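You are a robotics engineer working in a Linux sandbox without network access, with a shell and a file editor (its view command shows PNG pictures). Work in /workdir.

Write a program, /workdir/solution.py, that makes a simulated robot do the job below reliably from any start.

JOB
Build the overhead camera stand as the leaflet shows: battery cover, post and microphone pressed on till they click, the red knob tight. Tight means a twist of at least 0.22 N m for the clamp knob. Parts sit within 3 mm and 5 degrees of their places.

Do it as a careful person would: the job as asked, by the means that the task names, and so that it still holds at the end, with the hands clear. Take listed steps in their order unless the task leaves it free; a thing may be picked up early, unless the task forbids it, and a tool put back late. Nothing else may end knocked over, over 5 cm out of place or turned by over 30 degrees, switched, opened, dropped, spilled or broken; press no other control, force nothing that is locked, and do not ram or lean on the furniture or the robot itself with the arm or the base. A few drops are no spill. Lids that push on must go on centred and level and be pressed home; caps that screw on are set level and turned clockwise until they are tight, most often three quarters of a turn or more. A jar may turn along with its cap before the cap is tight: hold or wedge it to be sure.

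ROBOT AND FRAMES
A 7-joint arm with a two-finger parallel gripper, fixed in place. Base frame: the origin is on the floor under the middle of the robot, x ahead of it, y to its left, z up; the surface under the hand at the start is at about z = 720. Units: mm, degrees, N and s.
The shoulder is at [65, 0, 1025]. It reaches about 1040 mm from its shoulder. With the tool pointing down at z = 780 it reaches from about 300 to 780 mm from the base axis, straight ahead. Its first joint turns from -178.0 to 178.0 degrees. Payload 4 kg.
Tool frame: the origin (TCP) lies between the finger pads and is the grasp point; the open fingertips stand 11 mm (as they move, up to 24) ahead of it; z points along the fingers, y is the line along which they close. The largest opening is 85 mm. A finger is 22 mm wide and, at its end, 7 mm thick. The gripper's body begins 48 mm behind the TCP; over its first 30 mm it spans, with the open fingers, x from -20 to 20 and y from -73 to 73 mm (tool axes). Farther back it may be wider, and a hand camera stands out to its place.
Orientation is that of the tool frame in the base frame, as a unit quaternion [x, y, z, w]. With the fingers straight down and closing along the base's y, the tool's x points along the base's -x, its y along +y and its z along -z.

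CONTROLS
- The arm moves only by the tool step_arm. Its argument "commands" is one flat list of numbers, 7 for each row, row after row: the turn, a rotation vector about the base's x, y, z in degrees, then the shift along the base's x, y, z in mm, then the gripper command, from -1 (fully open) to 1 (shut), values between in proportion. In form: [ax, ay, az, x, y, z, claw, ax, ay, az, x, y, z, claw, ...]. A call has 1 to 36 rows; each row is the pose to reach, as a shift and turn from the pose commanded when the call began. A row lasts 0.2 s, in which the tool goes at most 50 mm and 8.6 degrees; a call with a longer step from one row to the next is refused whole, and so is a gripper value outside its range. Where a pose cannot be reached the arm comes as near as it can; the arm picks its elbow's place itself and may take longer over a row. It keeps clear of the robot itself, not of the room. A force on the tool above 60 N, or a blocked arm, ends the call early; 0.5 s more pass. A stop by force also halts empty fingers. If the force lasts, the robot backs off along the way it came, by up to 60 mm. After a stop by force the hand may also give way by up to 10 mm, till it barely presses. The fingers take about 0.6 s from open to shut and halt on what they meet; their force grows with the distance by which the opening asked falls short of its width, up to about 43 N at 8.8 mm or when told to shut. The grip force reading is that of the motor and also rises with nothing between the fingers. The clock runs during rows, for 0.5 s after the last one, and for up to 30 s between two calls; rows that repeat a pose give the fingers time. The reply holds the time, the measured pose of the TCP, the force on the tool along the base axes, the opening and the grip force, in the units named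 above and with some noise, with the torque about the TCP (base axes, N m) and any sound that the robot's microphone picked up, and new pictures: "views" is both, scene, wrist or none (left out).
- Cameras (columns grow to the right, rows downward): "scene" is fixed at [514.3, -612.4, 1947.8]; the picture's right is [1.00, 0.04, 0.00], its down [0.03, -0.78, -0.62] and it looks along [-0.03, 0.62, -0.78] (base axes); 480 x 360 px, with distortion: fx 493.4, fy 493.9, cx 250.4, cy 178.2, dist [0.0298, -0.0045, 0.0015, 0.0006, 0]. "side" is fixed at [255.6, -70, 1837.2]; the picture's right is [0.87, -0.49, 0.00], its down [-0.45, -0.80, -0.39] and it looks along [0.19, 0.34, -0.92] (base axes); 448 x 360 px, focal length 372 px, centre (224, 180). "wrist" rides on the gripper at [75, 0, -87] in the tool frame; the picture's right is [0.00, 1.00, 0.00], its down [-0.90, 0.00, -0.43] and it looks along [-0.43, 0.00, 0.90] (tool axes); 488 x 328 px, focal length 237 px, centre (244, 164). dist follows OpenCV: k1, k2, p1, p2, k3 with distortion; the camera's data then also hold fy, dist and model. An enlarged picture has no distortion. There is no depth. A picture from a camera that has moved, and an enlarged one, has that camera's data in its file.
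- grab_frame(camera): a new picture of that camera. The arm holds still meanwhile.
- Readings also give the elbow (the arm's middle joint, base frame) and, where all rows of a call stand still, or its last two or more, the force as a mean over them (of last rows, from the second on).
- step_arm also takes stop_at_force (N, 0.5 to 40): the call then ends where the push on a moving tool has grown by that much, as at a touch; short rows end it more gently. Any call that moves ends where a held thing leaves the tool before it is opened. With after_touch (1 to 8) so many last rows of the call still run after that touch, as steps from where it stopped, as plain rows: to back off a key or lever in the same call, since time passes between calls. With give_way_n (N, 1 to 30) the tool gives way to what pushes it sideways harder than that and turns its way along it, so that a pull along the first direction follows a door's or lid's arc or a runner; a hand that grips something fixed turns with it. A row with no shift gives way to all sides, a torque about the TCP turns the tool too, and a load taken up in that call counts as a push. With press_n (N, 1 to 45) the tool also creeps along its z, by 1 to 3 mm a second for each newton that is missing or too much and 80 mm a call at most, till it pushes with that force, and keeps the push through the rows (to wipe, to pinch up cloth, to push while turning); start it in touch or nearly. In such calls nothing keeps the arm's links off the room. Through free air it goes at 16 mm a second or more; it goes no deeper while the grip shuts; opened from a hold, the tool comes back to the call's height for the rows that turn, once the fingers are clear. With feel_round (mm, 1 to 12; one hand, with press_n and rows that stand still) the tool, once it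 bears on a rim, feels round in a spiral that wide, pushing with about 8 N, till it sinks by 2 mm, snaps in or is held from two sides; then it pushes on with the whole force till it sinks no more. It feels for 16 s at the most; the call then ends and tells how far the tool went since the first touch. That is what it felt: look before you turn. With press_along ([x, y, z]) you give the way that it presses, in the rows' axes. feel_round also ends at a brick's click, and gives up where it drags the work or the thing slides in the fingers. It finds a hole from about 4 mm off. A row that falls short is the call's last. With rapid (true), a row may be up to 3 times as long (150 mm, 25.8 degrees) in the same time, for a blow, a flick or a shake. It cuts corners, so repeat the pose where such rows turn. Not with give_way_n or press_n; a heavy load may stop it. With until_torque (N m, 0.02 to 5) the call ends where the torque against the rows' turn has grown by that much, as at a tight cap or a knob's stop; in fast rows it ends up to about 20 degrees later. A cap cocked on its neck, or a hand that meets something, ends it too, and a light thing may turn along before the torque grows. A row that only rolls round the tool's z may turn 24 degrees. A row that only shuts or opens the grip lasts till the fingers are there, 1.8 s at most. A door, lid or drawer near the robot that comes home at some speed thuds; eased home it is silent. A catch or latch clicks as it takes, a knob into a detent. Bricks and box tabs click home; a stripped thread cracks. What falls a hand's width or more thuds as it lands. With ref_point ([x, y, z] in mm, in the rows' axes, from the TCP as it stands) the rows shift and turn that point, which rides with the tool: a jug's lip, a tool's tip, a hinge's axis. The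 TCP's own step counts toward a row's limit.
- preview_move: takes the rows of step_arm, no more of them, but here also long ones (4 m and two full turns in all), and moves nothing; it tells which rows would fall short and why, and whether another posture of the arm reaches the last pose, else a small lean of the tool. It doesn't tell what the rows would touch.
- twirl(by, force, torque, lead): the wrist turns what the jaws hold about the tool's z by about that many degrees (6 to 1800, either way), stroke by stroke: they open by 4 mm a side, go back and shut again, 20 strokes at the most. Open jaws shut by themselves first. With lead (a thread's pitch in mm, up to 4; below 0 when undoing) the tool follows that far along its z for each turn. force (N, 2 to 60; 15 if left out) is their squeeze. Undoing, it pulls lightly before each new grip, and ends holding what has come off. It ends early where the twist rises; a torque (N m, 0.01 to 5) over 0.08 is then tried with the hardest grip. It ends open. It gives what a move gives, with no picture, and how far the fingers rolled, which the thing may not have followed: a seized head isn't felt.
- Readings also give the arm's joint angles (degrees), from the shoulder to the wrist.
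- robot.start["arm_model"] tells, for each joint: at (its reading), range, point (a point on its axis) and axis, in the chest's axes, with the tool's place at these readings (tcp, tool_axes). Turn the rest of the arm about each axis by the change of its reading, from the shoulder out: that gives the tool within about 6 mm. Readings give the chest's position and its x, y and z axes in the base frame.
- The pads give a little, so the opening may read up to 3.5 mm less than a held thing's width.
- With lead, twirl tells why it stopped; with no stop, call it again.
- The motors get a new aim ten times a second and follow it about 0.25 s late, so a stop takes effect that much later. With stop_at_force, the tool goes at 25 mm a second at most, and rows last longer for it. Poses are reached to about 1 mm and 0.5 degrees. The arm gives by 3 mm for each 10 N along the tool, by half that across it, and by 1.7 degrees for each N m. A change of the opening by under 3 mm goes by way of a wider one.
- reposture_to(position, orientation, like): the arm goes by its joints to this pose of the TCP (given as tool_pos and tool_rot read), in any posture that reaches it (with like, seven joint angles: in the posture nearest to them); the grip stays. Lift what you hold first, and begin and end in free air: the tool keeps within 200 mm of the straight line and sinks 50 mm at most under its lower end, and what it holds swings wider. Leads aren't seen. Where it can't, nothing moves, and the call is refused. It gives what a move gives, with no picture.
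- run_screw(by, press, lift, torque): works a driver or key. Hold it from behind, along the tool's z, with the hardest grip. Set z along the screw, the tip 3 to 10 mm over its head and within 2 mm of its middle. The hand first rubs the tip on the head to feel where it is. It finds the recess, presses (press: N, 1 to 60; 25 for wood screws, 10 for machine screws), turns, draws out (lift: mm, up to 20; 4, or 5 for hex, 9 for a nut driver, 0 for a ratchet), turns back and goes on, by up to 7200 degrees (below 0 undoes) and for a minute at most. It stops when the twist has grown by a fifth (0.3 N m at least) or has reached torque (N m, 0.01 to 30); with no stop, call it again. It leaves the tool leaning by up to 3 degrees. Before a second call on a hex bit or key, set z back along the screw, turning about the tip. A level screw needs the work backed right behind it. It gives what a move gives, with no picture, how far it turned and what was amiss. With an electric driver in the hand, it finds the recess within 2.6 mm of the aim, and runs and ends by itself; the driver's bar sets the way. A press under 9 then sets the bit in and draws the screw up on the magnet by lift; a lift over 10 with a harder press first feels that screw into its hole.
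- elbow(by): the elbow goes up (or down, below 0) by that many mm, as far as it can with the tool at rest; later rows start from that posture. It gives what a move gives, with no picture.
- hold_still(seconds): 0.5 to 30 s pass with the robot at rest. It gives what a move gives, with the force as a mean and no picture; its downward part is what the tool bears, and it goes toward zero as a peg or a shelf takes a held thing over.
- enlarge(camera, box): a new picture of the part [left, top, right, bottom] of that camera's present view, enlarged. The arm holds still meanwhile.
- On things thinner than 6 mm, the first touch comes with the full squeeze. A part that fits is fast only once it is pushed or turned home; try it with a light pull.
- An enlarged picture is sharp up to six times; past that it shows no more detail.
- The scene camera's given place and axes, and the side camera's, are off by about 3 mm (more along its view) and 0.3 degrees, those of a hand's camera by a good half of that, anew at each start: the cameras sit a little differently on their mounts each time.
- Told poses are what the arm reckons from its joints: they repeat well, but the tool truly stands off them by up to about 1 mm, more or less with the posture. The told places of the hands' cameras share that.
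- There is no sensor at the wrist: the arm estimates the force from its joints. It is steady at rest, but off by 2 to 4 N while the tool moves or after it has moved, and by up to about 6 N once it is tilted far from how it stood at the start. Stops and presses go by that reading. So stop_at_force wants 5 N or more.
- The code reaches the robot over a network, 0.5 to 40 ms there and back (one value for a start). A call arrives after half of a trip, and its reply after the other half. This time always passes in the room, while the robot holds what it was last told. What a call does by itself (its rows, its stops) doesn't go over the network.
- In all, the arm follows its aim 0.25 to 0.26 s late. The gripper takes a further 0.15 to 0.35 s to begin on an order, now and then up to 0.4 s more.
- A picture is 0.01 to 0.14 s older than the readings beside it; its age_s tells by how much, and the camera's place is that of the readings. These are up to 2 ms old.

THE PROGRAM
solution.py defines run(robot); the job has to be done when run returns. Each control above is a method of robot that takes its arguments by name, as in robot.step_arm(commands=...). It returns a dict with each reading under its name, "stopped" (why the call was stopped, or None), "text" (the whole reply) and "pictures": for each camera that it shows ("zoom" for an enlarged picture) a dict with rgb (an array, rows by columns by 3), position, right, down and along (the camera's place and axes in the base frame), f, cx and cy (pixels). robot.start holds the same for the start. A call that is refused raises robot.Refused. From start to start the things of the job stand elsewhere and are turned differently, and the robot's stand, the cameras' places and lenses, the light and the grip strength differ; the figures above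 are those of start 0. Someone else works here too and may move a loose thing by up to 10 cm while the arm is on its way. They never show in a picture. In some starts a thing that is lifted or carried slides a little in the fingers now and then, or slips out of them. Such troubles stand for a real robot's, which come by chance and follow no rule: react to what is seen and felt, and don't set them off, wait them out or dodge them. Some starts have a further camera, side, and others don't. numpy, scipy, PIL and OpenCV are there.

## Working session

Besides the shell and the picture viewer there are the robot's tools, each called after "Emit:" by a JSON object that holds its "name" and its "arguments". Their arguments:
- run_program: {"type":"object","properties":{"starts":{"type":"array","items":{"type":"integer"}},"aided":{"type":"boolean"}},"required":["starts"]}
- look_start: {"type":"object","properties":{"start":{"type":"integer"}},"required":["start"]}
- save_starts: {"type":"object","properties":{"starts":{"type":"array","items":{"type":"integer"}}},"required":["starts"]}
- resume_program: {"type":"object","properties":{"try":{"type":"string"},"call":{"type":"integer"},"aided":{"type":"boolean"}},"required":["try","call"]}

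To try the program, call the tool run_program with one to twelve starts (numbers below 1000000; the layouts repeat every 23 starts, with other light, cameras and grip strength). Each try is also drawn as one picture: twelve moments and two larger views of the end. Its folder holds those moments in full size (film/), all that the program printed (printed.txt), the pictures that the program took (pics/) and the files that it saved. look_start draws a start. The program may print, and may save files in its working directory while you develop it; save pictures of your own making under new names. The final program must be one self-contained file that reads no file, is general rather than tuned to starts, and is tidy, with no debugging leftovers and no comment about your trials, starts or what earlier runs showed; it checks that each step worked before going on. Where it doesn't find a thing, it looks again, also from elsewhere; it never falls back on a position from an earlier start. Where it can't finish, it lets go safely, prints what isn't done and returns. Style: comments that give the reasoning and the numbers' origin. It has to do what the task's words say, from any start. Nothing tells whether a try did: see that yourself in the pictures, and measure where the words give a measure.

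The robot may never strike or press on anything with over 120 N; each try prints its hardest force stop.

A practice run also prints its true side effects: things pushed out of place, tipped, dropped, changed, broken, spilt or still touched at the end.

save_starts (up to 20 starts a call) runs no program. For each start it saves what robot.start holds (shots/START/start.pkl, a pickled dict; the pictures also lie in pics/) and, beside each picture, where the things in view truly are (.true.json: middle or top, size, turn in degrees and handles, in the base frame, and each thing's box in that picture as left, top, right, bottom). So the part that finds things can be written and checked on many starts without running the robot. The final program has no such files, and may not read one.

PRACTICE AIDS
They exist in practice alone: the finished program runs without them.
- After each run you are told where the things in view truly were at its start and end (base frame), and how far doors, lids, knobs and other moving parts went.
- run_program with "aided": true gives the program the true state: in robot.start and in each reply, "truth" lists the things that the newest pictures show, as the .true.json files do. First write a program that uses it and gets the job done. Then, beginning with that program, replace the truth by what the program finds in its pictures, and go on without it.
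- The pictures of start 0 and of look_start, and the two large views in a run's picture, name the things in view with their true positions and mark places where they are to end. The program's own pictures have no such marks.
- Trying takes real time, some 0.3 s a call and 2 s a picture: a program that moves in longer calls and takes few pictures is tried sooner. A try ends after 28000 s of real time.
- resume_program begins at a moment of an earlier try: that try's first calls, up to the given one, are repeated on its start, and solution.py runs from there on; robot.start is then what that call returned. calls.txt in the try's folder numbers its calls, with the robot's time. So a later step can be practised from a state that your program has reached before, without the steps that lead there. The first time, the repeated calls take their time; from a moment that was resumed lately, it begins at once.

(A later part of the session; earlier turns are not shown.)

```bash
cd /workdir && ls && wc -l src/*.py && cat src/a_geom.py src/b_models.py
```

```text
build.py
data.py
dev
dims.py
ed.py
lib.py
lst.py
meas.py
mont.py
pics
probe_lib.py
runs
shots
sl.py
solution.py
src
start0
t.py
t2.py
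t3.py
t4.py
t5.py
tmp
tr.py
v.py
  227 src/a_geom.py
  123 src/b_models.py
  264 src/c_vision.py
  219 src/d_bench.py
  136 src/e_arm.py
  194 src/f_plan.py
  179 src/g_eyes.py
  292 src/h_build.py
 1634 total
"""Builds the overhead camera stand, step by step as its leaflet shows.

Every part has a small 3D model. The models are searched for in pictures by
colour and outline and then fitted to the edges, which gives a part's full pose
to a few tenths of a millimetre: loose, in the hand, or in its place. The same
models, with one of the hand, are used to choose grips and ways that touch
nothing else. A part that lies or is out of the upright hand's reach is first
stood on a free spot. Each part is lowered by touch, pressed or screwed where the
job says so, and looked at again before the next one is fetched.

Units: mm, degrees, N. A pose is a 4 x 4 matrix into the robot's base frame.
"""
import functools
import itertools
import re

import cv2
import numpy as np
from scipy.spatial import cKDTree
from scipy.spatial.transform import Rotation

UP = np.array([0.0, 0.0, 1.0])


# ---------------------------------------------------------------- geometry

def unit(v):
    return v / np.maximum(np.linalg.norm(v, axis=-1, keepdims=True), 1e-9)


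def shift(x=0.0, y=0.0, z=0.0):
    pose = np.eye(4)
    pose[:3, 3] = x, y, z
    return pose


def turn(x=0.0, y=0.0, z=0.0):
    """The pose of a rotation vector."""
    pose = np.eye(4)
    pose[:3, :3] = cv2.Rodrigues(np.radians([float(x), float(y), float(z)]))[0]
    return pose


def inverse(pose):
    return np.linalg.inv(pose)


def carry(pose, points):
    return np.asarray(points, float) @ pose[:3, :3].T + pose[:3, 3]


def turn_between(a, b):
    """The rotation vector, in base axes, that takes pose a to pose b."""
    return Rotation.from_matrix(b[:3, :3] @ a[:3, :3].T).as_rotvec(degrees=True)


def nudged(pose, pivot, rotation, translation=(0, 0, 0)):
    """The pose turned about a point and then shifted, both in base axes."""
    return shift(*(pivot + translation)) @ turn(*rotation) @ shift(*-pivot) @ pose


def heading(v):
    return np.degrees(np.arctan2(v[1], v[0]))


def angle(a, b):
    return np.degrees(np.arccos(np.clip(unit(a) @ unit(b), -1, 1)))


def wrapped(degrees, period=360.0):
    return (degrees + period / 2) % period - period / 2


def swing(a, b):
    """The shortest rotation vector that takes direction a to direction b."""
    return unit(np.cross(a, b)) * angle(a, b)


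def spaced(corners, spacing):
    """Evenly spaced points on a closed polygon, with its direction at each."""
    sides = np.roll(corners, -1, 0) - corners
    lengths = np.linalg.norm(sides, axis=1)
    ends = np.cumsum(lengths)
    count = max(int(ends[-1] / spacing), 6)
    along = (np.arange(count) + 0.5) * ends[-1] / count
    side = np.searchsorted(ends, along)
    direction = sides[side] / lengths[side, None]
    return corners[side] + direction * (along - ends[side] + lengths[side])[:, None], direction


class Solid:
    """A convex piece of a model. It is drawn from its corners; as an obstacle
    it counts as the box or upright cylinder round them."""

    def __init__(self, corners, colour, is_round):
        self.corners, self.colour, self.is_round = np.array(corners, float), colour, is_round
        low, high = self.corners.min(0), self.corners.max(0)
        self.middle, self.half = (low + high) / 2, (high - low) / 2


def box(xs, ys, zs, colour=None, rounding=0.0):
    """A box; a single number for xs or ys is a half width about zero."""
    spans = [(-s, s) if np.isscalar(s) else sorted(s) for s in (xs, ys, zs)]
    corners = np.array(list(itertools.product(*[(a + rounding, b - rounding) for a, b in spans])))
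    if rounding:
        octant = unit(np.array(list(itertools.product((0.0, 1.0, 2.4), repeat=3)))[1:])
        outward = np.sign(corners - corners.mean(0))
        corners = (corners[:, None] + rounding * outward[:, None] * octant).reshape(-1, 3)
    return Solid(corners, colour, False)


def circle(radius, z, x=0.0, y=0.0):
    a = np.linspace(0, 2 * np.pi, 48, endpoint=False)
    return np.stack([x + radius * np.cos(a), y + radius * np.sin(a), z + 0 * a], 1)


def oblong(half_x, half_y, z, x=0.0, y=0.0):
    return np.array([[x + i * half_x, y + j * half_y, z] for i, j in ((1, 1), (-1, 1), (-1, -1), (1, -1))])


def lathe(profile, colour=None, x=0.0, y=0.0):
    """A turned piece from its (radius, height) profile."""
    return Solid(np.vstack([circle(r, z, x, y) for r, z in profile]), colour, True)


def rod(radius, zs, colour=None, x=0.0, y=0.0):
    return lathe([(radius, z) for z in zs], colour, x, y)


class Model:
    """Solids, and the rims (holes, prints, creases) seen from above and below.
    plain: lines on its top that show no edge, but would if it were upside down."""

    def __init__(self, solids, above=(), below=(), plain=(), coarsest=6.0):
        self.solids, self.plain = solids, plain
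        self.rims = [(rim, 1) for rim in above] + [(rim, -1) for rim in below]
        self.corners = np.vstack([s.corners for s in solids])
        low, high = self.corners.min(0), self.corners.max(0)
        self.middle, self.size = (low + high) / 2, high - low
        self.radius = np.linalg.norm(self.corners - self.middle, axis=1).max()
        self.spacing = np.clip(self.radius / 30, 1.2, 3.0)  # of the edge points that a fit uses
        self.bulk = Bulk([(self, np.eye(4))])
        self.skin = Skin(solids, coarsest)

    def edges(self, eye, spacing):
        """Points on the edges that an eye (in the model's frame) sees, the
        direction across each (outward on an outline), and whose it is: the
        index of a solid, or after these of a rim."""
        found = []
        for index, solid in enumerate(self.solids):
            ahead = unit(solid.middle - eye)
            right = unit(np.array([ahead[1], -ahead[0] + 1e-6, 0.0]))
            seen = (solid.corners - eye) @ np.array([right, np.cross(ahead, right), ahead]).T
            flat = (1000 * seen[:, :2] / seen[:, 2:]).astype(np.float32)
            hull = cv2.convexHull(flat, returnPoints=False)[:, 0]
            found.append((*spaced(solid.corners[hull], spacing), index))
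        for index, (rim, side) in enumerate(self.rims, len(self.solids)):
            if side * unit(eye - rim[0])[2] > 0.15:
                found.append((*spaced(rim, spacing), index))
        points = np.vstack([f[0] for f in found])
        across = unit(np.cross(np.vstack([f[1] for f in found]), points - eye))
        owner = np.concatenate([np.full(len(f[0]), f[2]) for f in found])
        # A convex piece cannot hide its own outline.
        hidden = self.bulk.hides(points, eye) & (np.arange(len(self.solids))[:, None] != owner)
        shown = ~hidden.any(0)
        return points[shown], across[shown], owner[shown]


class Skin:
    """Dots all over some solids, to measure how near these come to other things."""

    def __init__(self, solids, coarsest):
        self.middles = np.array([s.middle for s in solids])
        self.radii = np.array([np.linalg.norm(s.half) for s in solids])
        patches = []
        for solid, spacing in zip(solids, np.clip(self.radii / 5, 5, coarsest)):
            dots = np.array(list(itertools.product(*[np.linspace(-1, 1, int(2 * h / spacing) + 2) for h in solid.half])))
            dots = dots[np.abs(dots).max(1) == 1]
            if solid.is_round:
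                dots[:, :2] = unit(dots[:, :2]) * np.abs(dots[:, :2]).max(1, keepdims=True)
            # A corner could poke in between sparse dots, so those stand off a little.
            patches.append(solid.middle + dots * (solid.half + max(spacing / 2 - 3, 0)))
        self.dots = np.vstack(patches)
        self.owners = np.repeat(np.arange(len(solids)), [len(p) for p in patches])


class Bulk:
    """The room that some posed models take up, as boxes and cylinders."""

    def __init__(self, posed):
        pieces = [(s, pose) for model, pose in posed for s in model.solids]
        self.axes = np.array([pose[:3, :3] for _, pose in pieces]).reshape(-1, 3, 3)
        self.middle = np.array([carry(pose, s.middle) for s, pose in pieces]).reshape(-1, 1, 3)
        self.half = np.array([s.half for s, _ in pieces]).reshape(-1, 1, 3)
        self.is_round = np.array([s.is_round for s, _ in pieces], bool)

    def distances(self, points, which=slice(None)):
        """From each piece to each point; below zero inside."""
        local = (points - self.middle[which]) @ self.axes[which]
        half, is_round = self.half[which], self.is_round[which]
        out = np.abs(local) - half
        out[is_round, :, 0] = np.hypot(local[is_round, :, 0], local[is_round, :, 1]) - half[is_round, :, 0]
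        out[is_round, :, 1] = -1e3
        return np.linalg.norm(np.maximum(out, 0), axis=2) + np.minimum(out.max(2), 0)

    def gap(self, skin, pose, enough=25.0):
        """The least room between the pieces and a posed skin, up to `enough`."""
        near = self.distances(carry(pose, skin.middles)) < skin.radii + enough
        dots = carry(pose, skin.dots[near.any(0)[skin.owners]])
        return self.distances(dots, near.any(1)).min(initial=enough)

    def hides(self, points, eye):
        """For each piece and point: does the piece stand between it and the eye?"""
        start = (points - self.middle) @ self.axes
        way = unit(eye - points) @ self.axes + 1e-9
        a, b = (-self.half - start) / way, (self.half - start) / way
        enter, leave = np.minimum(a, b).max(2), np.maximum(a, b).min(2)
        if self.is_round.any():
            s, w = start[self.is_round, :, :2], way[self.is_round, :, :2]
            ww, sw = (w * w).sum(2), (s * w).sum(2)
            chord = np.sqrt(np.maximum(sw ** 2 - ww * ((s * s).sum(2) - self.half[self.is_round, :, 0] ** 2), 0))
            enter[self.is_round] = np.maximum(enter[self.is_round], (-sw - chord) / ww)
            leave[self.is_round] = np.minimum(leave[self.is_round], (-sw + chord) / ww)
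        # Merely grazing a piece, as an edge does where two pieces join, hides nothing.
        return np.minimum(leave, np.linalg.norm(eye - points, axis=1)) - np.maximum(enter, 0) > 0.4


# ------------------------------------------------------------------ models
# Sizes are measured from enlarged pictures of the parts. Each part's origin is
# under its middle (the boom's: under its square hole), with z up as it is built in.

BOARD = Model([box(390, 150, (-12, 0), "wood", 2), box((-207.6, -172.4), (52.4, 87.6), (0, 28), "wood"),
               rod(13.6, (0, 14), "wood", -350, 70),
               rod(12, (0, 8), "wood", 190, -70), rod(3.7, (8, 16), "wood", 190, -70)],
              above=[oblong(10.7, 10.7, 28, -190, 70)], coarsest=20)
TABLE = Model([box(2000, 2000, (-60, -12))], coarsest=500)  # in the board's frame

BASE = Model([box(130, 80, (0, 12), "dark", 3),
              box((-47, -13), (18, 52), (12, 40), "dark", 1),
              box((27, 93), (-67.5, -32.5), (12, 30), "dark"),
              rod(13.6, (12, 28), "dark", -95, -50)],
             above=[oblong(35.2, 35.2, 12.4, 88, 35), oblong(10.7, 10.7, 39.8, -30, 35),
                    oblong(33, 17.5, 30, 60, -50), circle(13.6, 30, 44.5, -50), circle(13.6, 30, 75.5, -50),
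                    circle(13.6, 28, -95, -50), circle(10.8, 28, -95, -50)])

BATTERY = Model([lathe([(12, 0), (12.9, 1), (12.9, 36)], "green"),
                 lathe([(12.9, 36), (12.9, 47.7), (12, 48.7)], "copper"), rod(3.3, (48.7, 50))],
                above=[circle(12, 48.7)])
COVER = Model([box(36.5, 21.1, (0, 56), "blue", 0.6)],
              above=[oblong(36.3, 20.9, 56)], below=[oblong(34, 18.5, 0)], plain=[oblong(34, 18.5, 56)])
POST = Model([box(10, 10, (0, 26), None, 1), box(16, 16, (26, 34), None, 1), box(10, 10, (34, 147.5), None, 1),
              lathe([(4, 147.5), (4, 162), (3, 163)])],
             above=[oblong(8.6, 8.6, 147.5), oblong(15.4, 15.4, 34)], below=[oblong(9.4, 9.4, 0), oblong(15.4, 15.4, 26)])
SLEEVE = Model([box(15.5, 15.5, (0, 92), "orange", 0.8)],
               above=[oblong(10.8, 10.8, 92)], below=[oblong(10.8, 10.8, 0)])
BOOM = Model([box(17.5, 17.5, (0, 22), "dark", 0.8), box((17.5, 150), 25, (0, 10), "dark", 0.5),
              box((-84, -17.5), 14, (0, 10), "dark", 0.5), box((93, 150), (22, 25), (10, 16), "dark"),
              box((93, 150), (-25, -22), (10, 16), "dark"), lathe([(4, 10), (4, 36.5), (2.5, 38)], None, -68)],
             above=[oblong(11, 11, 22), circle(13.8, 10, 57), circle(16, 10, 118)],
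             below=[oblong(11, 11, 0), circle(13.8, 0, 57), circle(16, 0, 118)])
WASHER = Model([rod(16, (0, 3))], above=[circle(4.5, 3)], below=[circle(4.5, 0)])
KNOB = Model([rod(11, (0, 12), "red"), lathe([(16.8, 12), (18.3, 13.5), (18.3, 24), (16.3, 26)], "red")],
             below=[circle(4.5, 0)])
WEIGHT = Model([lathe([(19, 0), (20, 1), (20, 21), (19, 22)], "brass")],
               above=[circle(5.8, 22), circle(19, 22)], below=[circle(5.8, 0), circle(19, 0)])
LAMP = Model([lathe([(11.8, 0), (13, 1.2), (13, 12)], "white"), lathe([(19, 12), (19, 28), (16, 32)], "yellow")],
             above=[circle(5, 32), circle(16, 32)])
CAMERA = Model([lathe([(13.5, 0), (15, 1.5), (15, 16)], "dark"), box(29, 21, (16, 44), "white", 3),
                box(23, 16, (44, 44.3), "black")])
MIC = Model([lathe([(8, 0), (9, 1), (9, 55)], "black"), lathe([(9, 55), (9, 73), (7, 75)])],
            above=[circle(7, 75)])
FOAM = Model([lathe([(14, 0), (17, 3), (17, 28), (16, 33), (13, 37.5), (7, 40)], "purple")],
             below=[circle(10, 0)], plain=[circle(10, 40)])
# An A3 sheet on a prop, leaning back by 27 degrees from its lower edge.
LEAFLET = Model([box(210, (0, 4), (0, 297), "busy")], coarsest=15)
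LEAFLET_LEAN = turn(x=-27)
BASE_ON_BOARD = shift(0, 55)
# Board, base and the base's white pad as they look from afar.
WORKPLACE = Model([box(390, 150, (-12, 0), "wood"), box(130, (-25, 135), (0, 12), "dark"),
                   box((53, 123), (55, 125), (12, 13), "white")])


def fingertips(opening):
    """How far the tips stand ahead of the TCP: 11 to 24 mm, as they swing on links 57 mm long."""
    return min(np.sqrt(57.15 ** 2 - (opening / 2 - 5) ** 2) - 32.2, 24.0)


@functools.lru_cache(None)
def hand(opening):
    """The hand in the tool frame, at an opening in whole millimetres."""
    tip, half = fingertips(opening), opening / 2
    # From the fingertip back: the pad's end, the pad, its two knuckles, the two links.
    finger = ((11, half, half + 7.5, tip, tip - 7), (11, half, half + 14, tip - 7, tip - 38),
              (19.5, half + 2, half + 16, tip - 40, tip - 52), (14, half + 12, half + 33, tip - 40, tip - 62),
              (19.5, half / 2 + 8, half + 10, tip - 52, -50), (14, 30, half / 4 + 63, tip - 62, -95))
    # The palm, the wrist, its cable box, the hand camera and that camera's bracket.
    body = [box(20, 42, (-100, -48)), rod(38, (-135, -100)), rod(46, (-355, -135)), box((-55, -32), 25, (-122, -83)),
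            box((64, 98), 15, (-118, -84)), box((35, 75), 45, (-170, -118))]
    return Model([box(wide, (side * inner, side * outer), (near, far))
                  for side in (-1, 1) for wide, inner, outer, near, far in finger] + body, coarsest=14)


@functools.lru_cache(None)
def fingers(opening):
    """What the hand camera sees of the hand: the fingers and the palm."""
    return Model(hand(opening).solids[:13], coarsest=50)


class Part:
    """A kind of part.

    colours: what to search the bench for.
    sides: how often it repeats in a full turn about z (0: round).
    rests: the turns from upright in which it can lie still on a flat surface.
    widths: across its y and, if it can be gripped that way too, across its x.
    waist: between which heights it has those widths.
    depth: how far the fingertips reach down over its top to fit it. That is as
        deep as the stand leaves room for when the part is home.
    reversible: it is the same upside down.
    """

    def __init__(self, name, model, colours, sides, rests, widths, waist, depth, reversible=False):
        self.name, self.model, self.colours, self.sides = name, model, colours, sides
        self.rests = [np.eye(4)] + [turn(*r) for r in rests]
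        self.widths, self.waist, self.depth, self.reversible = widths, waist, depth, reversible

    def spins(self):
        """The turns about z after which it looks the same."""
        return range(0, 360, 360 // self.sides if self.sides else 15)


LYING, ON_FLANK, ON_HEAD = (0, 90, 0), (90, 0, 0), (0, 180, 0)
PARTS = {p.name: p for p in (
    Part("cover", COVER, ("blue",), 2, [LYING, ON_FLANK, ON_HEAD], (42, 73), (8, 50), 28),
    Part("sleeve", SLEEVE, ("orange",), 4, [LYING], (31, 31), (20, 84), 24, reversible=True),
    Part("foam", FOAM, ("purple",), 0, [LYING, ON_HEAD], (34,), (12, 26), 28),
    Part("knob", KNOB, ("red",), 0, [(0, 61, 0), LYING, ON_HEAD], (38,), (17, 20), 13),
    Part("first battery", BATTERY, ("green", "copper"), 0, [LYING], (26,), (16, 42), 25),
    Part("second battery", BATTERY, ("green", "copper"), 0, [LYING], (26,), (16, 42), 25),
    Part("boom", BOOM, ("dark",), 1, [(0, 174.2, 0)], (35,), (8, 16), 19),
    Part("lamp", LAMP, ("yellow",), 0, [(0, 60, 0), LYING, ON_HEAD], (38,), (17, 23), 17),
    Part("weight", WEIGHT, ("brass",), 0, [LYING], (40,), (9, 14), 16, reversible=True),
    Part("mic", MIC, ("busy",), 0, [LYING], (18,), (25, 65), 32),
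    Part("washer", WASHER, ("busy",), 0, [], (32,), (1.5, 1.5), 4, reversible=True),
    Part("camera", CAMERA, ("busy",), 2, [(0, 49, 0), LYING, ON_FLANK, ON_HEAD], (42, 58), (25, 35), 19),
    Part("post", POST, ("busy",), 4, [(0, 93, 0)], (20, 20), (55, 135), 45))}
# The board has a cup for the microphone and a peg for the washer.
HOLDERS = {PARTS["mic"]: (-350, 70, 14), PARTS["washer"]: (190, -70, 10)}
```

```bash
cd /workdir && cat src/c_vision.py src/d_bench.py
```

```text
# ------------------------------------------------------------------ vision

# Hue, saturation and brightness (1: the grey table) of each paint. The ranges are
# wide because faces seen at a slant mirror the wood, and flat tops the lamps.
COLOURS = {"wood": ((24, 42), (0.2, 0.55), (0.5, 9)), "green": ((65, 150), (0.2, 2), (0.15, 9)),
           "copper": ((22, 38), (0.55, 2), (0.3, 9)), "orange": ((12, 29), (0.52, 2), (0.2, 9)),
           "blue": ((205, 245), (0.25, 2), (0.1, 9)), "purple": ((255, 305), (0.18, 2), (0.15, 9)),
           "red": ((-15, 10), (0.3, 2), (0.2, 9)), "brass": ((37, 52), (0.5, 2), (0.3, 9)),
           "yellow": ((44, 60), (0.5, 2), (0.4, 9)), "dark": (None, (-1, 0.35), (-1, 0.65)),
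           "white": (None, (-1, 0.22), (0.75, 9)), "black": (None, (-1, 2), (-1, 0.8))}
DIRECTIONS = 8


def within(value, span, soft):
    return np.clip(0.5 + np.minimum(value - span[0], span[1] - value) / soft, 0, 1)


class View:
    """A picture, the pose of the camera that took it, and what may hide things in it."""

    def __init__(self, picture, pose, screens=()):
        self.rgb = cv2.GaussianBlur(picture["rgb"].astype(np.float32), (0, 0), 0.7)
        self.f = picture["f"]
        # The camera's data count from a pixel's corner, OpenCV from its middle.
        self.centre = np.array([picture["cx"], picture["cy"]]) - 0.5
        self.limit = np.array(self.rgb.shape[1::-1]) - 1
        self.pose, self.screens = pose, list(screens)
        # Until the table has been found: most of the room is grey.
        self.grey = np.median(self.rgb.reshape(-1, 3), 0)
        self.maps = {}

    @property
    def eye(self):
        return self.pose[:3, 3]

    def pixels(self, points):
        seen = (points - self.eye) @ self.pose[:3, :3]
        return self.centre + self.f * seen[..., :2] / np.maximum(seen[..., 2:], 1.0)

    def grain(self, point):
        """Millimetres to a pixel at that point."""
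        return max((point - self.eye) @ self.pose[:3, 2], 1.0) / self.f

    def sees(self, points, others=()):
        at = self.pixels(points)
        inside = ((at > 2) & (at < self.limit - 2)).all(1)
        if inside.any():
            inside[inside] = ~Bulk(self.screens + list(others)).hides(points[inside], self.eye).any(0)
        return inside

    def edges(self, model, pose, spacing, others=()):
        """The model's edges that this picture can show, in the base frame."""
        points, across, owner = model.edges(carry(inverse(pose), self.eye), spacing)
        points, across = carry(pose, points), across @ pose[:3, :3].T
        shown = self.sees(points, others)
        return points[shown], across[shown], owner[shown]

    def sample(self, image, points):
        at = self.pixels(points).astype(np.float32)
        return cv2.remap(image, at[..., 0], at[..., 1], cv2.INTER_LINEAR, borderMode=cv2.BORDER_REPLICATE)

    def slopes(self):
        """For each of eight directions: how clear an edge runs across it, 0 to 1."""
        if "slopes" not in self.maps:
            level = np.log(cv2.GaussianBlur(self.rgb, (0, 0), 0.7) + 30)
            gx, gy = cv2.Sobel(level, -1, 1, 0, scale=1 / 8), cv2.Sobel(level, -1, 0, 1, scale=1 / 8)
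            xx, xy, yy = (gx * gx).sum(2), (gx * gy).sum(2), (gy * gy).sum(2)
            # Most pixels show no edge, so the median is this camera's grain.
            power = (xx + yy) / (8 * np.median(xx + yy) + 1e-4)
            clear = power ** 2 / (power ** 2 + 1)
            a = np.arange(DIRECTIONS, dtype=np.float32) * np.pi / DIRECTIONS
            self.maps["slopes"] = [clear * ((c * c * xx + 2 * c * s * xy + s * s * yy) / (xx + yy + 1e-9)) ** 3
                                   for c, s in zip(np.cos(a), np.sin(a))]
        return self.maps["slopes"]

    def near_edges(self, pixels):
        """The slopes, each spread over that many pixels to either side."""
        size = 2 * int(round(pixels)) + 1
        if size not in self.maps:
            self.maps[size] = np.array([cv2.blur(cv2.dilate(s, np.ones((size, size))), (size, size))
                                        for s in self.slopes()])
        return self.maps[size]

    def colour(self, name):
        """How well each pixel fits a paint. "busy" is where edges cross, as on
        print or bare metal and never on the plain table or along its rim."""
        if name == "busy" and name not in self.maps:
            spread = [cv2.blur(s, (21, 21)) for s in self.slopes()]
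            crossing = np.max([np.minimum(spread[k], spread[k - DIRECTIONS // 2]) for k in range(DIRECTIONS)], 0)
            self.maps[name] = np.clip(crossing / 0.12, 0, 1)
        if name not in self.maps:
            hue, saturation, value = cv2.split(cv2.cvtColor(self.rgb / self.grey, cv2.COLOR_RGB2HSV))
            hues, saturations, values = COLOURS[name]
            fits = within(saturation, saturations, 0.1) * within(value, values, 0.15)
            if hues:
                fits *= within(wrapped(hue - np.mean(hues)) + np.mean(hues), hues, 5)
            self.maps[name] = fits
        return self.maps[name]

    def paint(self, model, pose, points, across, owner, inset):
        """For the given edge points: (colour, points just inside, points just outside)."""
        bulk = Bulk([(model, pose)])
        inner, outer = points - inset * across, points + 1.5 * inset * across
        covered = bulk.hides(inner, self.eye) & (np.arange(len(model.solids))[:, None] != owner)
        bare = ~covered.any(0)
        free = ~bulk.hides(outer + 2 * model.radius * unit(outer - self.eye), self.eye).any(0)
        colours = np.array([s.colour or "" for s in model.solids] + [""] * len(model.rims))[owner]
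        return [(c, inner[bare & (colours == c)], outer[free & (colours == c)]) for c in sorted(set(colours) - {""})]


def camera_pose(picture):
    pose = shift(*picture["position"])
    pose[:3, :3] = Rotation.from_matrix(np.array([picture[k] for k in ("right", "down", "along")]).T).as_matrix()
    return pose


def edge_candidates(view, points, across, reach):
    """The three clearest edges across each point: offsets (mm) and clearness (0 to 1)."""
    grain = view.grain(points.mean(0))
    step = max(0.6 * grain, reach / 30)
    count = int(reach / step) + 4
    offsets = np.arange(-count, count + 1) * step
    along = np.cross(across, unit(points - view.eye))[:, None] * max(grain, 0.3)
    line = points[:, None] + offsets[:, None] * across[:, None]
    colour = sum(view.sample(view.rgb, line + k * along) for k in (-2, -1, 0, 1, 2)) / 5
    # The logarithm makes an edge as clear in shade as in light; 30 keeps grain in the dark down.
    colour = np.log(colour + 30)
    slope = np.linalg.norm(colour[:, 2:] - colour[:, :-2], axis=2)
    before, here, after = slope[:, :-2], slope[:, 1:-1], slope[:, 2:]
    peaks = np.where((here > before) & (here >= after), here, 0)
    place = offsets[2:-2] + step * 0.5 * (after - before) / np.maximum(2 * here - before - after, 1e-6)
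    best = np.argsort(-peaks, 1)[:, :3]
    peaks = np.take_along_axis(peaks, best, 1)
    clearness = peaks ** 2 / (peaks ** 2 + 0.06 ** 2) * np.sqrt(peaks / (peaks[:, :1] + 1e-6))
    return np.where(peaks > 0, np.take_along_axis(place, best, 1), 0), clearness


def fit(model, pose, views, spread, reach, others=(), frame=None, mount_spread=np.zeros(6)):
    """The pose that lays the model on the edges in the views.

    spread: how far it may be off, as three turns and three shifts in the given frame
    (else about the model's middle, in base axes). reach: how far to look for edges at first.
    mount_spread: the same for the camera on its mount; the views are then corrected too.
    """
    frame = shift(*carry(pose, model.middle)) if frame is None else frame
    pivot = frame[:3, 3]
    basis = np.kron(np.eye(2), frame[:3, :3]) * np.asarray(spread, float)
    # The unknowns count in spreads: the model, the mount, and a shift of each picture.
    # That is the arm's own error of about 0.3 mm, which mustn't be taken for a tilt.
    state = np.zeros(12 + 3 * len(views))
    current, told = pose, [view.pose for view in views]
    random = np.random.default_rng(0)
    for window in (reach, max(reach / 2.5, 1.5), 1.2):
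        rows, offsets, clearness, noise = [], [], [], []
        for k, view in enumerate(views):
            points, across, _ = view.edges(model, current, model.spacing, others)
            if len(points) < 8:
                continue
            grain = view.grain(points.mean(0))
            found = edge_candidates(view, points, across, max(window, 2.5 * grain))
            row = np.zeros((len(points), len(state)))
            row[:, :6] = np.hstack([np.radians(np.cross(points - pivot, across)), across]) @ basis
            row[:, 6:12] = (np.hstack([np.radians(np.cross(points - view.eye, across)), across])
                            @ np.kron(np.eye(2), view.pose[:3, :3]) * -mount_spread)
            row[:, 12 + 3 * k:15 + 3 * k] = 0.3 * across * (len(views) > 1)
            rows.append(row), offsets.append(found[0]), clearness.append(found[1])
            noise.append(np.full(len(points), np.hypot(0.2, 0.35 * grain)))
        if not rows:
            break
        rows, offsets, clearness, noise = map(np.concatenate, (rows, offsets, clearness, noise))
        offsets = offsets + (rows @ state)[:, None]
        if window > 2:
            # Trying many poses first keeps a near but wrong edge from catching the fit.
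            sizes = np.minimum(1, 0.3 * window / np.sqrt((rows[:, :6] ** 2).mean(0) + 1e-9))
            steps = random.normal(size=(400, 6)) * sizes * np.linspace(0, 1, 400)[:, None] ** 0.5
            tries = state + np.pad(steps, ((0, 0), (0, len(state) - 6)))
            miss = (offsets - (tries @ rows.T)[..., None]) / (window / 4)
            state = tries[(clearness / (1 + miss ** 2)).max(2).sum(1).argmax()]
        for width in np.geomspace(window / 3, window / 6, 6):
            miss = offsets - (rows @ state)[:, None]
            trust = clearness * np.exp(-0.5 * miss ** 2 / (width ** 2 + noise[:, None] ** 2))
            pick = np.arange(len(trust)), trust.argmax(1)
            # Neighbouring points share their errors: six count as one measurement.
            weighted = rows.T * (trust[pick] / (6 * noise ** 2))
            state = np.linalg.solve(weighted @ rows + np.eye(len(state)), weighted @ offsets[pick])
        change, error = basis @ state[:6], mount_spread * state[6:12]
        current = nudged(pose, pivot, change[:3], change[3:])
        for view, before in zip(views, told):
            view.pose = before @ shift(*error[3:]) @ turn(*error[:3])
    return current


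def match(model, pose, views, others=()):
    """How well the views bear the pose out, 0 to 1: the share of the model's
    edges that are there, less for edges that shouldn't be, and for paint that
    is missing inside or spills outside."""
    def edge_at(view, points, across):
        slack = np.hypot(0.7, 0.6 * view.grain(points.mean(0)))
        offsets, clearness = edge_candidates(view, points, across, 2.5 * slack)
        return (clearness * np.exp(-0.5 * (offsets / slack) ** 2)).max(1)

    def mean(values, default):
        return float(np.concatenate(values).mean()) if values else default

    support, doubt, inside, outside = [], [], [], []
    for view in views:
        points, across, owner = view.edges(model, pose, model.spacing, others)
        if len(points) < 8:
            continue
        support.append(edge_at(view, points, across))
        for line in model.plain:
            dots, along = spaced(carry(pose, line), model.spacing)
            if unit(view.eye - dots[0]) @ pose[:3, 2] > 0.3 and view.sees(dots, others).all():
                doubt.append(edge_at(view, dots, unit(np.cross(along, dots - view.eye))))
        grain = view.grain(points.mean(0))
        for colour, inner, outer in view.paint(model, pose, points, across, owner, max(2.0, 2 * grain)):
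            if len(inner):
                inside.append(view.sample(view.colour(colour), inner[None])[0])
            if len(outer) and COLOURS.get(colour, [None])[0]:
                outside.append(view.sample(view.colour(colour), outer[None])[0])
    return (mean(support, 0.0) * (1 - 0.5 * mean(doubt, 0.0))
            * (0.3 + 0.7 * mean(inside, 1.0)) * (1 - 0.7 * mean(outside, 0.0)))


def scan(model, pose, offsets, views, tolerance):
    """Tries the pose shifted by each offset. Gives the best score and its pose."""
    total, weight = np.zeros(len(offsets)), 0.0
    spacing = max(model.radius / 12, 3.5)
    for view in views:
        points, across, owner = model.edges(carry(inverse(pose), view.eye), spacing)
        points, across = carry(pose, points), across @ pose[:3, :3].T
        shown = view.sees(points)
        if shown.mean() < 0.3:
            continue
        points, across, owner = points[shown], across[shown], owner[shown]
        moves = (offsets @ view.pose[:3, :3]).T.astype(np.float32)

        def cells(some):
            x, y, z = ((some - view.eye) @ view.pose[:3, :3]).T.astype(np.float32)[:, :, None] + moves[:, None]
            scale = np.float32(view.f) / z
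            column, row = (np.clip(v * scale + np.float32(c + 0.5), 0, end).astype(np.int32)
                           for v, c, end in zip((x, y), view.centre, view.limit))
            return row * np.int32(view.limit[0] + 1) + column

        normal = view.pixels(points + across) - view.pixels(points)
        direction = np.round(heading(normal.T) * DIRECTIONS / 180).astype(np.int32) % DIRECTIONS
        edges = view.near_edges(max(1.0, tolerance / view.grain(pose[:3, 3])))
        score = edges.take(cells(points) + direction[:, None] * np.int32(edges[0].size)).mean(0)
        paints = [p for p in view.paint(model, pose, points, across, owner, 2 * tolerance) if len(p[1]) > 3]
        for colour, inner, outer in paints:
            score += view.colour(colour).take(cells(inner)).mean(0) / len(paints)
            if len(outer) and colour != "white":
                score -= 0.5 * view.colour(colour).take(cells(outer)).mean(0) / len(paints)
        total += shown.mean() * score
        weight += shown.mean()
    best = total.argmax()
    return total[best] / (weight + 0.1), shift(*offsets[best]) @ pose


def grid(xs, ys, step):
    x, y = np.meshgrid(np.arange(xs[0], xs[1] + 1e-6, step), np.arange(ys[0], ys[1] + 1e-6, step))
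    return np.stack([x, y, 0 * x], -1)


# ------------------------------------------------------- what stands where

BOARD_TOP = 732.0  # the task's table height and the board's thickness
# Parts that are there match by 0.45 to 0.9; look-alikes by a third at the most.
FOUND, SURE, GONE = 0.4, 0.62, 0.22


class Setback(Exception):
    """Something went wrong that another try may mend."""


def find_workplace(views):
    """The board's rough pose in some views from afar, or None."""
    floor = grid((-900, 1000), (-1000, 1000), 10) + BOARD_TOP * UP
    wood = sum(v.sample(v.colour("wood"), floor) * v.sees(floor.reshape(-1, 3)).reshape(floor.shape[:2])
               for v in views)
    wood = cv2.GaussianBlur(wood, (0, 0), 14)
    tries = []
    for _ in range(2):  # a door or floor may be wooden too
        seed = floor.reshape(-1, 3)[wood.argmax()]
        wood[np.linalg.norm(floor - seed, axis=2) < 350] = 0
        offsets = grid((-300, 300), (-120, 120), 20).reshape(-1, 3)
        tries += [scan(WORKPLACE, shift(*seed) @ turn(z=yaw), carry(turn(z=yaw), offsets), views, 10)
                  for yaw in range(0, 360, 3)]
    score, pose = max(tries, key=lambda t: t[0])
    # Edges and colours each count up to 1; the real thing makes about 1.5.
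    return fit(WORKPLACE, pose, views[:1], (0.01, 0.01, 2, 15, 15, 0.1), 20) if score > 0.9 else None


def find_leaflet(views, board):
    """The leaflet's rough pose, or None. It stands behind the board, facing it."""
    tries = []
    for x, yaw in itertools.product((-200, 0, 200), range(-45, 46, 3)):
        offsets = grid((-100, 100), (-160, 160), 10).reshape(-1, 3) @ board[:3, :3].T
        tries.append(scan(LEAFLET, board @ shift(x, 310, -12) @ turn(z=yaw) @ LEAFLET_LEAN, offsets, views, 7))
    score, pose = max(tries, key=lambda t: t[0])
    return fit(LEAFLET, pose, views, (0.01, 0.01, 2, 10, 10, 0.1), 15) if score > 0.7 else None


def flipped(model, pose):
    return pose @ shift(*model.middle) @ turn(y=180) @ shift(*-model.middle)


def tidied(part, pose):
    """The same pose, told with a reversible part's z up and a round part's y level."""
    if part.reversible and pose[2, 2] < -0.1:
        pose = flipped(part.model, pose)
    return pose if part.sides else pose @ turn(z=heading(pose[2, :2]) + 180)


class Bench:
    """The poses of the board, the base, the leaflet and the parts, as last seen."""

    def __init__(self, board, leaflet):
        self.board, self.base, self.leaflet = board, board @ BASE_ON_BOARD, leaflet
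        self.poses = {}  # of the parts that are neither held nor missing
        self.built = []
        self.last_seen = {}  # where each missing part was

    def things(self, without=None):
        fixed = [(BOARD, self.board), (BASE, self.base), (LEAFLET, self.leaflet)]
        return ([thing for thing in fixed if thing[0] is not without]
                + [(part.model, pose) for part, pose in self.poses.items() if part is not without])

    def loose(self):
        return [part for part in self.poses if part not in self.built]

    def middle(self, part):
        return carry(self.poses[part], part.model.middle)

    def lose(self, part):
        self.last_seen[part] = self.middle(part)
        del self.poses[part]

    def move_base(self, pose):
        """The base stands loose on the board, and takes along what is built on it."""
        change, self.base = pose @ inverse(self.base), pose
        for part in self.built:
            self.poses[part] = change @ self.poses[part]

    def level(self, points):
        """The height of the table, the board, its peg's foot or the base's plate under the points."""
        height = np.full(points.shape[:-1], self.board[2, 3] - 12)
        for plate, pose in ((BOARD.solids[0], self.board), (BOARD.solids[3], self.board), (BASE.solids[0], self.base)):
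            over = (np.abs(carry(inverse(pose), points) - plate.middle) < plate.half)[..., :2].all(-1)
            height[over] = pose[2, 3] + plate.middle[2] + plate.half[2]
        return height

    def grey(self, views):
        """The colour of the table round the board."""
        rim = carry(self.board, spaced(oblong(420, 170, -12), 10)[0])
        return np.median(np.vstack([v.sample(v.rgb, rim[None])[0][v.sees(rim)] for v in views]), 0)

    def seeds(self, part, views, count=7):
        """Spots where the views agree on the part's colours and nothing known stands."""
        if part in HOLDERS:
            yield carry(self.board, HOLDERS[part])
        cells = carry(self.board, grid((-750, 750), (-200, 450), 6))
        # 12 mm up lies inside every part but the flattest, whether it stands or lies.
        cells[..., 2] = self.level(cells) + min(12.0, part.model.size[2])
        flat = cells.reshape(-1, 3)
        total, seen = np.zeros(len(flat)), np.zeros(len(flat))
        others = self.things(part)
        for view in views:
            shown = np.full(view.rgb.shape[:2], 1.0, np.float32)
            for model, pose in view.screens + others:
                for solid in model.solids[model in (BOARD, BASE):]:
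                    if ((carry(pose, solid.corners) - view.eye) @ view.pose[:3, 2]).min() > 1:
                        outline = cv2.convexHull(view.pixels(carry(pose, solid.corners)).astype(np.int32))
                        cv2.fillConvexPoly(shown, outline, 0)
            shown[[0, -1]] = shown[:, [0, -1]] = 0
            fits = np.max([view.colour(c) for c in part.colours], 0)
            if "busy" in part.colours:
                shown = cv2.erode(shown, np.ones((17, 17)))
            weight = view.sample(shown, cells).ravel()
            total += weight * view.sample(fits, cells).ravel()
            seen += weight
        presence = (total / (seen + 0.7)).reshape(cells.shape[:2])
        # The base is dark and busy by itself, so it comes last.
        if part.colours[0] in ("dark", "busy"):
            presence[self.level(cells) > self.base[2, 3] + 10] *= 0.4
        presence = cv2.GaussianBlur(presence, (0, 0), 1.2).ravel()
        for _ in range(count):
            if presence.max() < 0.1:
                return
            spot = flat[presence.argmax()]
            presence[np.linalg.norm(flat - spot, axis=1) < 35] = 0
            yield spot

    def rested(self, model, pose):
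        """The pose lowered or raised till the model bears on what is under it."""
        corners = np.vstack([carry(pose, model.corners), pose[:3, 3]])
        return shift(z=(self.level(corners) - corners[:, 2]).max()) @ pose

    def guesses(self, part, seed, views):
        """The best-looking rough poses in which the part could rest over the seed."""
        model, found = part.model, []
        for rest in part.rests:
            corners = carry(rest, model.corners - model.middle)
            low, high = corners.min(0), corners.max(0)
            erect = abs(rest[2, 2]) > 0.999
            period = 360 if not erect else 360 / part.sides if part.sides else 0
            # Steps of yaw that move the outline by 5 mm at the most.
            steps = int(np.ceil(np.radians(period) * np.hypot(*high[:2]) / 5)) or 1
            around = grid((low[0] - 4, high[0] + 4), (low[1] - 4, high[1] + 4), 3).reshape(-1, 3)
            tries = []
            for yaw in np.arange(steps) * period / steps:
                offsets = carry(turn(z=yaw), around)
                # Over an edge it may rest on either level.
                levels = self.level(seed + offsets[:, None] + oblong(8, 8, 0)) - self.level(seed)
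                offsets = np.unique(np.vstack([offsets + np.outer(z, UP) for z in (levels.min(1), levels.max(1))]), axis=0)
                pose = shift(*seed[:2], self.level(seed) - low[2]) @ turn(z=yaw) @ rest @ shift(*-model.middle)
                tries.append((*scan(model, pose, offsets, views, 1.6), yaw))
            best = max(tries, key=lambda t: t[0])
            # End for end often looks nearly as good, so that is tried as well.
            rivals = [t for t in tries if abs(wrapped(t[2] - best[2], period or 1)) > period / 3]
            found += [best] + sorted(rivals, key=lambda t: -t[0])[:1]
        found.sort(key=lambda t: -t[0])
        return [t[1] for t in found[:5] if t[0] > 0.75 * found[0][0]]

    def refined(self, part, pose, views):
        """Fits the part freely, as it may lean on an edge; if that leaves it as good
        as flat in one of its rests, it is fitted again as resting. Gives score and pose."""
        model, others = part.model, self.things(part)
        pose = fit(model, pose, views, (7, 7, 5, 3, 3, 4), 7, others)
        pose = tidied(part, fit(model, pose, views, (4, 4, 3, 2, 2, 2), 3, others))
        score = match(model, pose, views, others)
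        if model.plain:
            twin = tidied(part, fit(model, flipped(model, pose), views, (4, 4, 3, 2, 2, 2), 4, others))
            score, pose = max((score, pose), (match(model, twin, views, others), twin), key=lambda t: t[0])
        upward = pose[2, :3]
        nearest = min((turn(z=spin)[:3, :3] @ rest[2, :3] for rest in part.rests for spin in part.spins()),
                      key=lambda v: angle(v, upward))
        middle = carry(pose, model.middle)
        flat = self.rested(model, nudged(pose, middle, swing(pose[:3, :3] @ nearest, UP)))
        if angle(nearest, upward) < 12 and abs(carry(flat, model.middle)[2] - middle[2]) < 5:
            flat = fit(model, flat, views, (0.05, 0.05, 3, 2, 2, 0.1), 3, others)
            flat_score = match(model, flat, views, others)
            if flat_score > 0.9 * score or angle(nearest, upward) < 2:
                return max(score, flat_score), flat
        # Nothing floats, and nothing sinks into the bench.
        room = Bulk(others + [(TABLE, self.board)]).distances(carry(pose, model.corners)).min()
        return score * (0.9 if abs(room) < 4 else 0.75), pose

    def search(self, part, views):
        """The best (score, pose) of the part in the views."""
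        best = 0.0, None
        for seed in self.seeds(part, views):
            ring = seed + oblong(15, 15, 10)
            useful = [v for v in views if v.sees(ring).mean() > 0.7]
            # The views that have the spot nearest their middle show the most of a large part.
            useful = sorted(useful, key=lambda v: np.abs(v.pixels(seed) / v.limit - 0.5).max())[:4]
            for guess in self.guesses(part, seed, useful[:3]) if useful else ():
                best = max(best, self.refined(part, guess, useful), key=lambda t: t[0])
            if best[0] > SURE:
                break
        return best

    def review(self, views):
        """Checks the loose parts that the views should show, and looks in
        them for the missing ones. Gives those finds that are doubtful."""
        doubtful = []
        for part in self.loose():
            pose, others = self.poses[part], self.things(part)
            dots = carry(pose, part.model.skin.dots[::7]) + 3 * UP
            useful = [v for v in views if v.sees(dots, others).mean() > 0.7]
            if useful:
                seen = fit(part.model, pose, useful, (1, 1, 2, 2, 2, 1), 4, others)
                if match(part.model, seen, useful, others) < GONE:
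                    self.lose(part)
        for part in PARTS.values():
            if part not in self.poses:
                score, pose = self.search(part, views)
                if score > GONE:
                    self.poses[part] = pose
                    doubtful += [part] * (score < (FOUND + SURE) / 2)
        return doubtful
```

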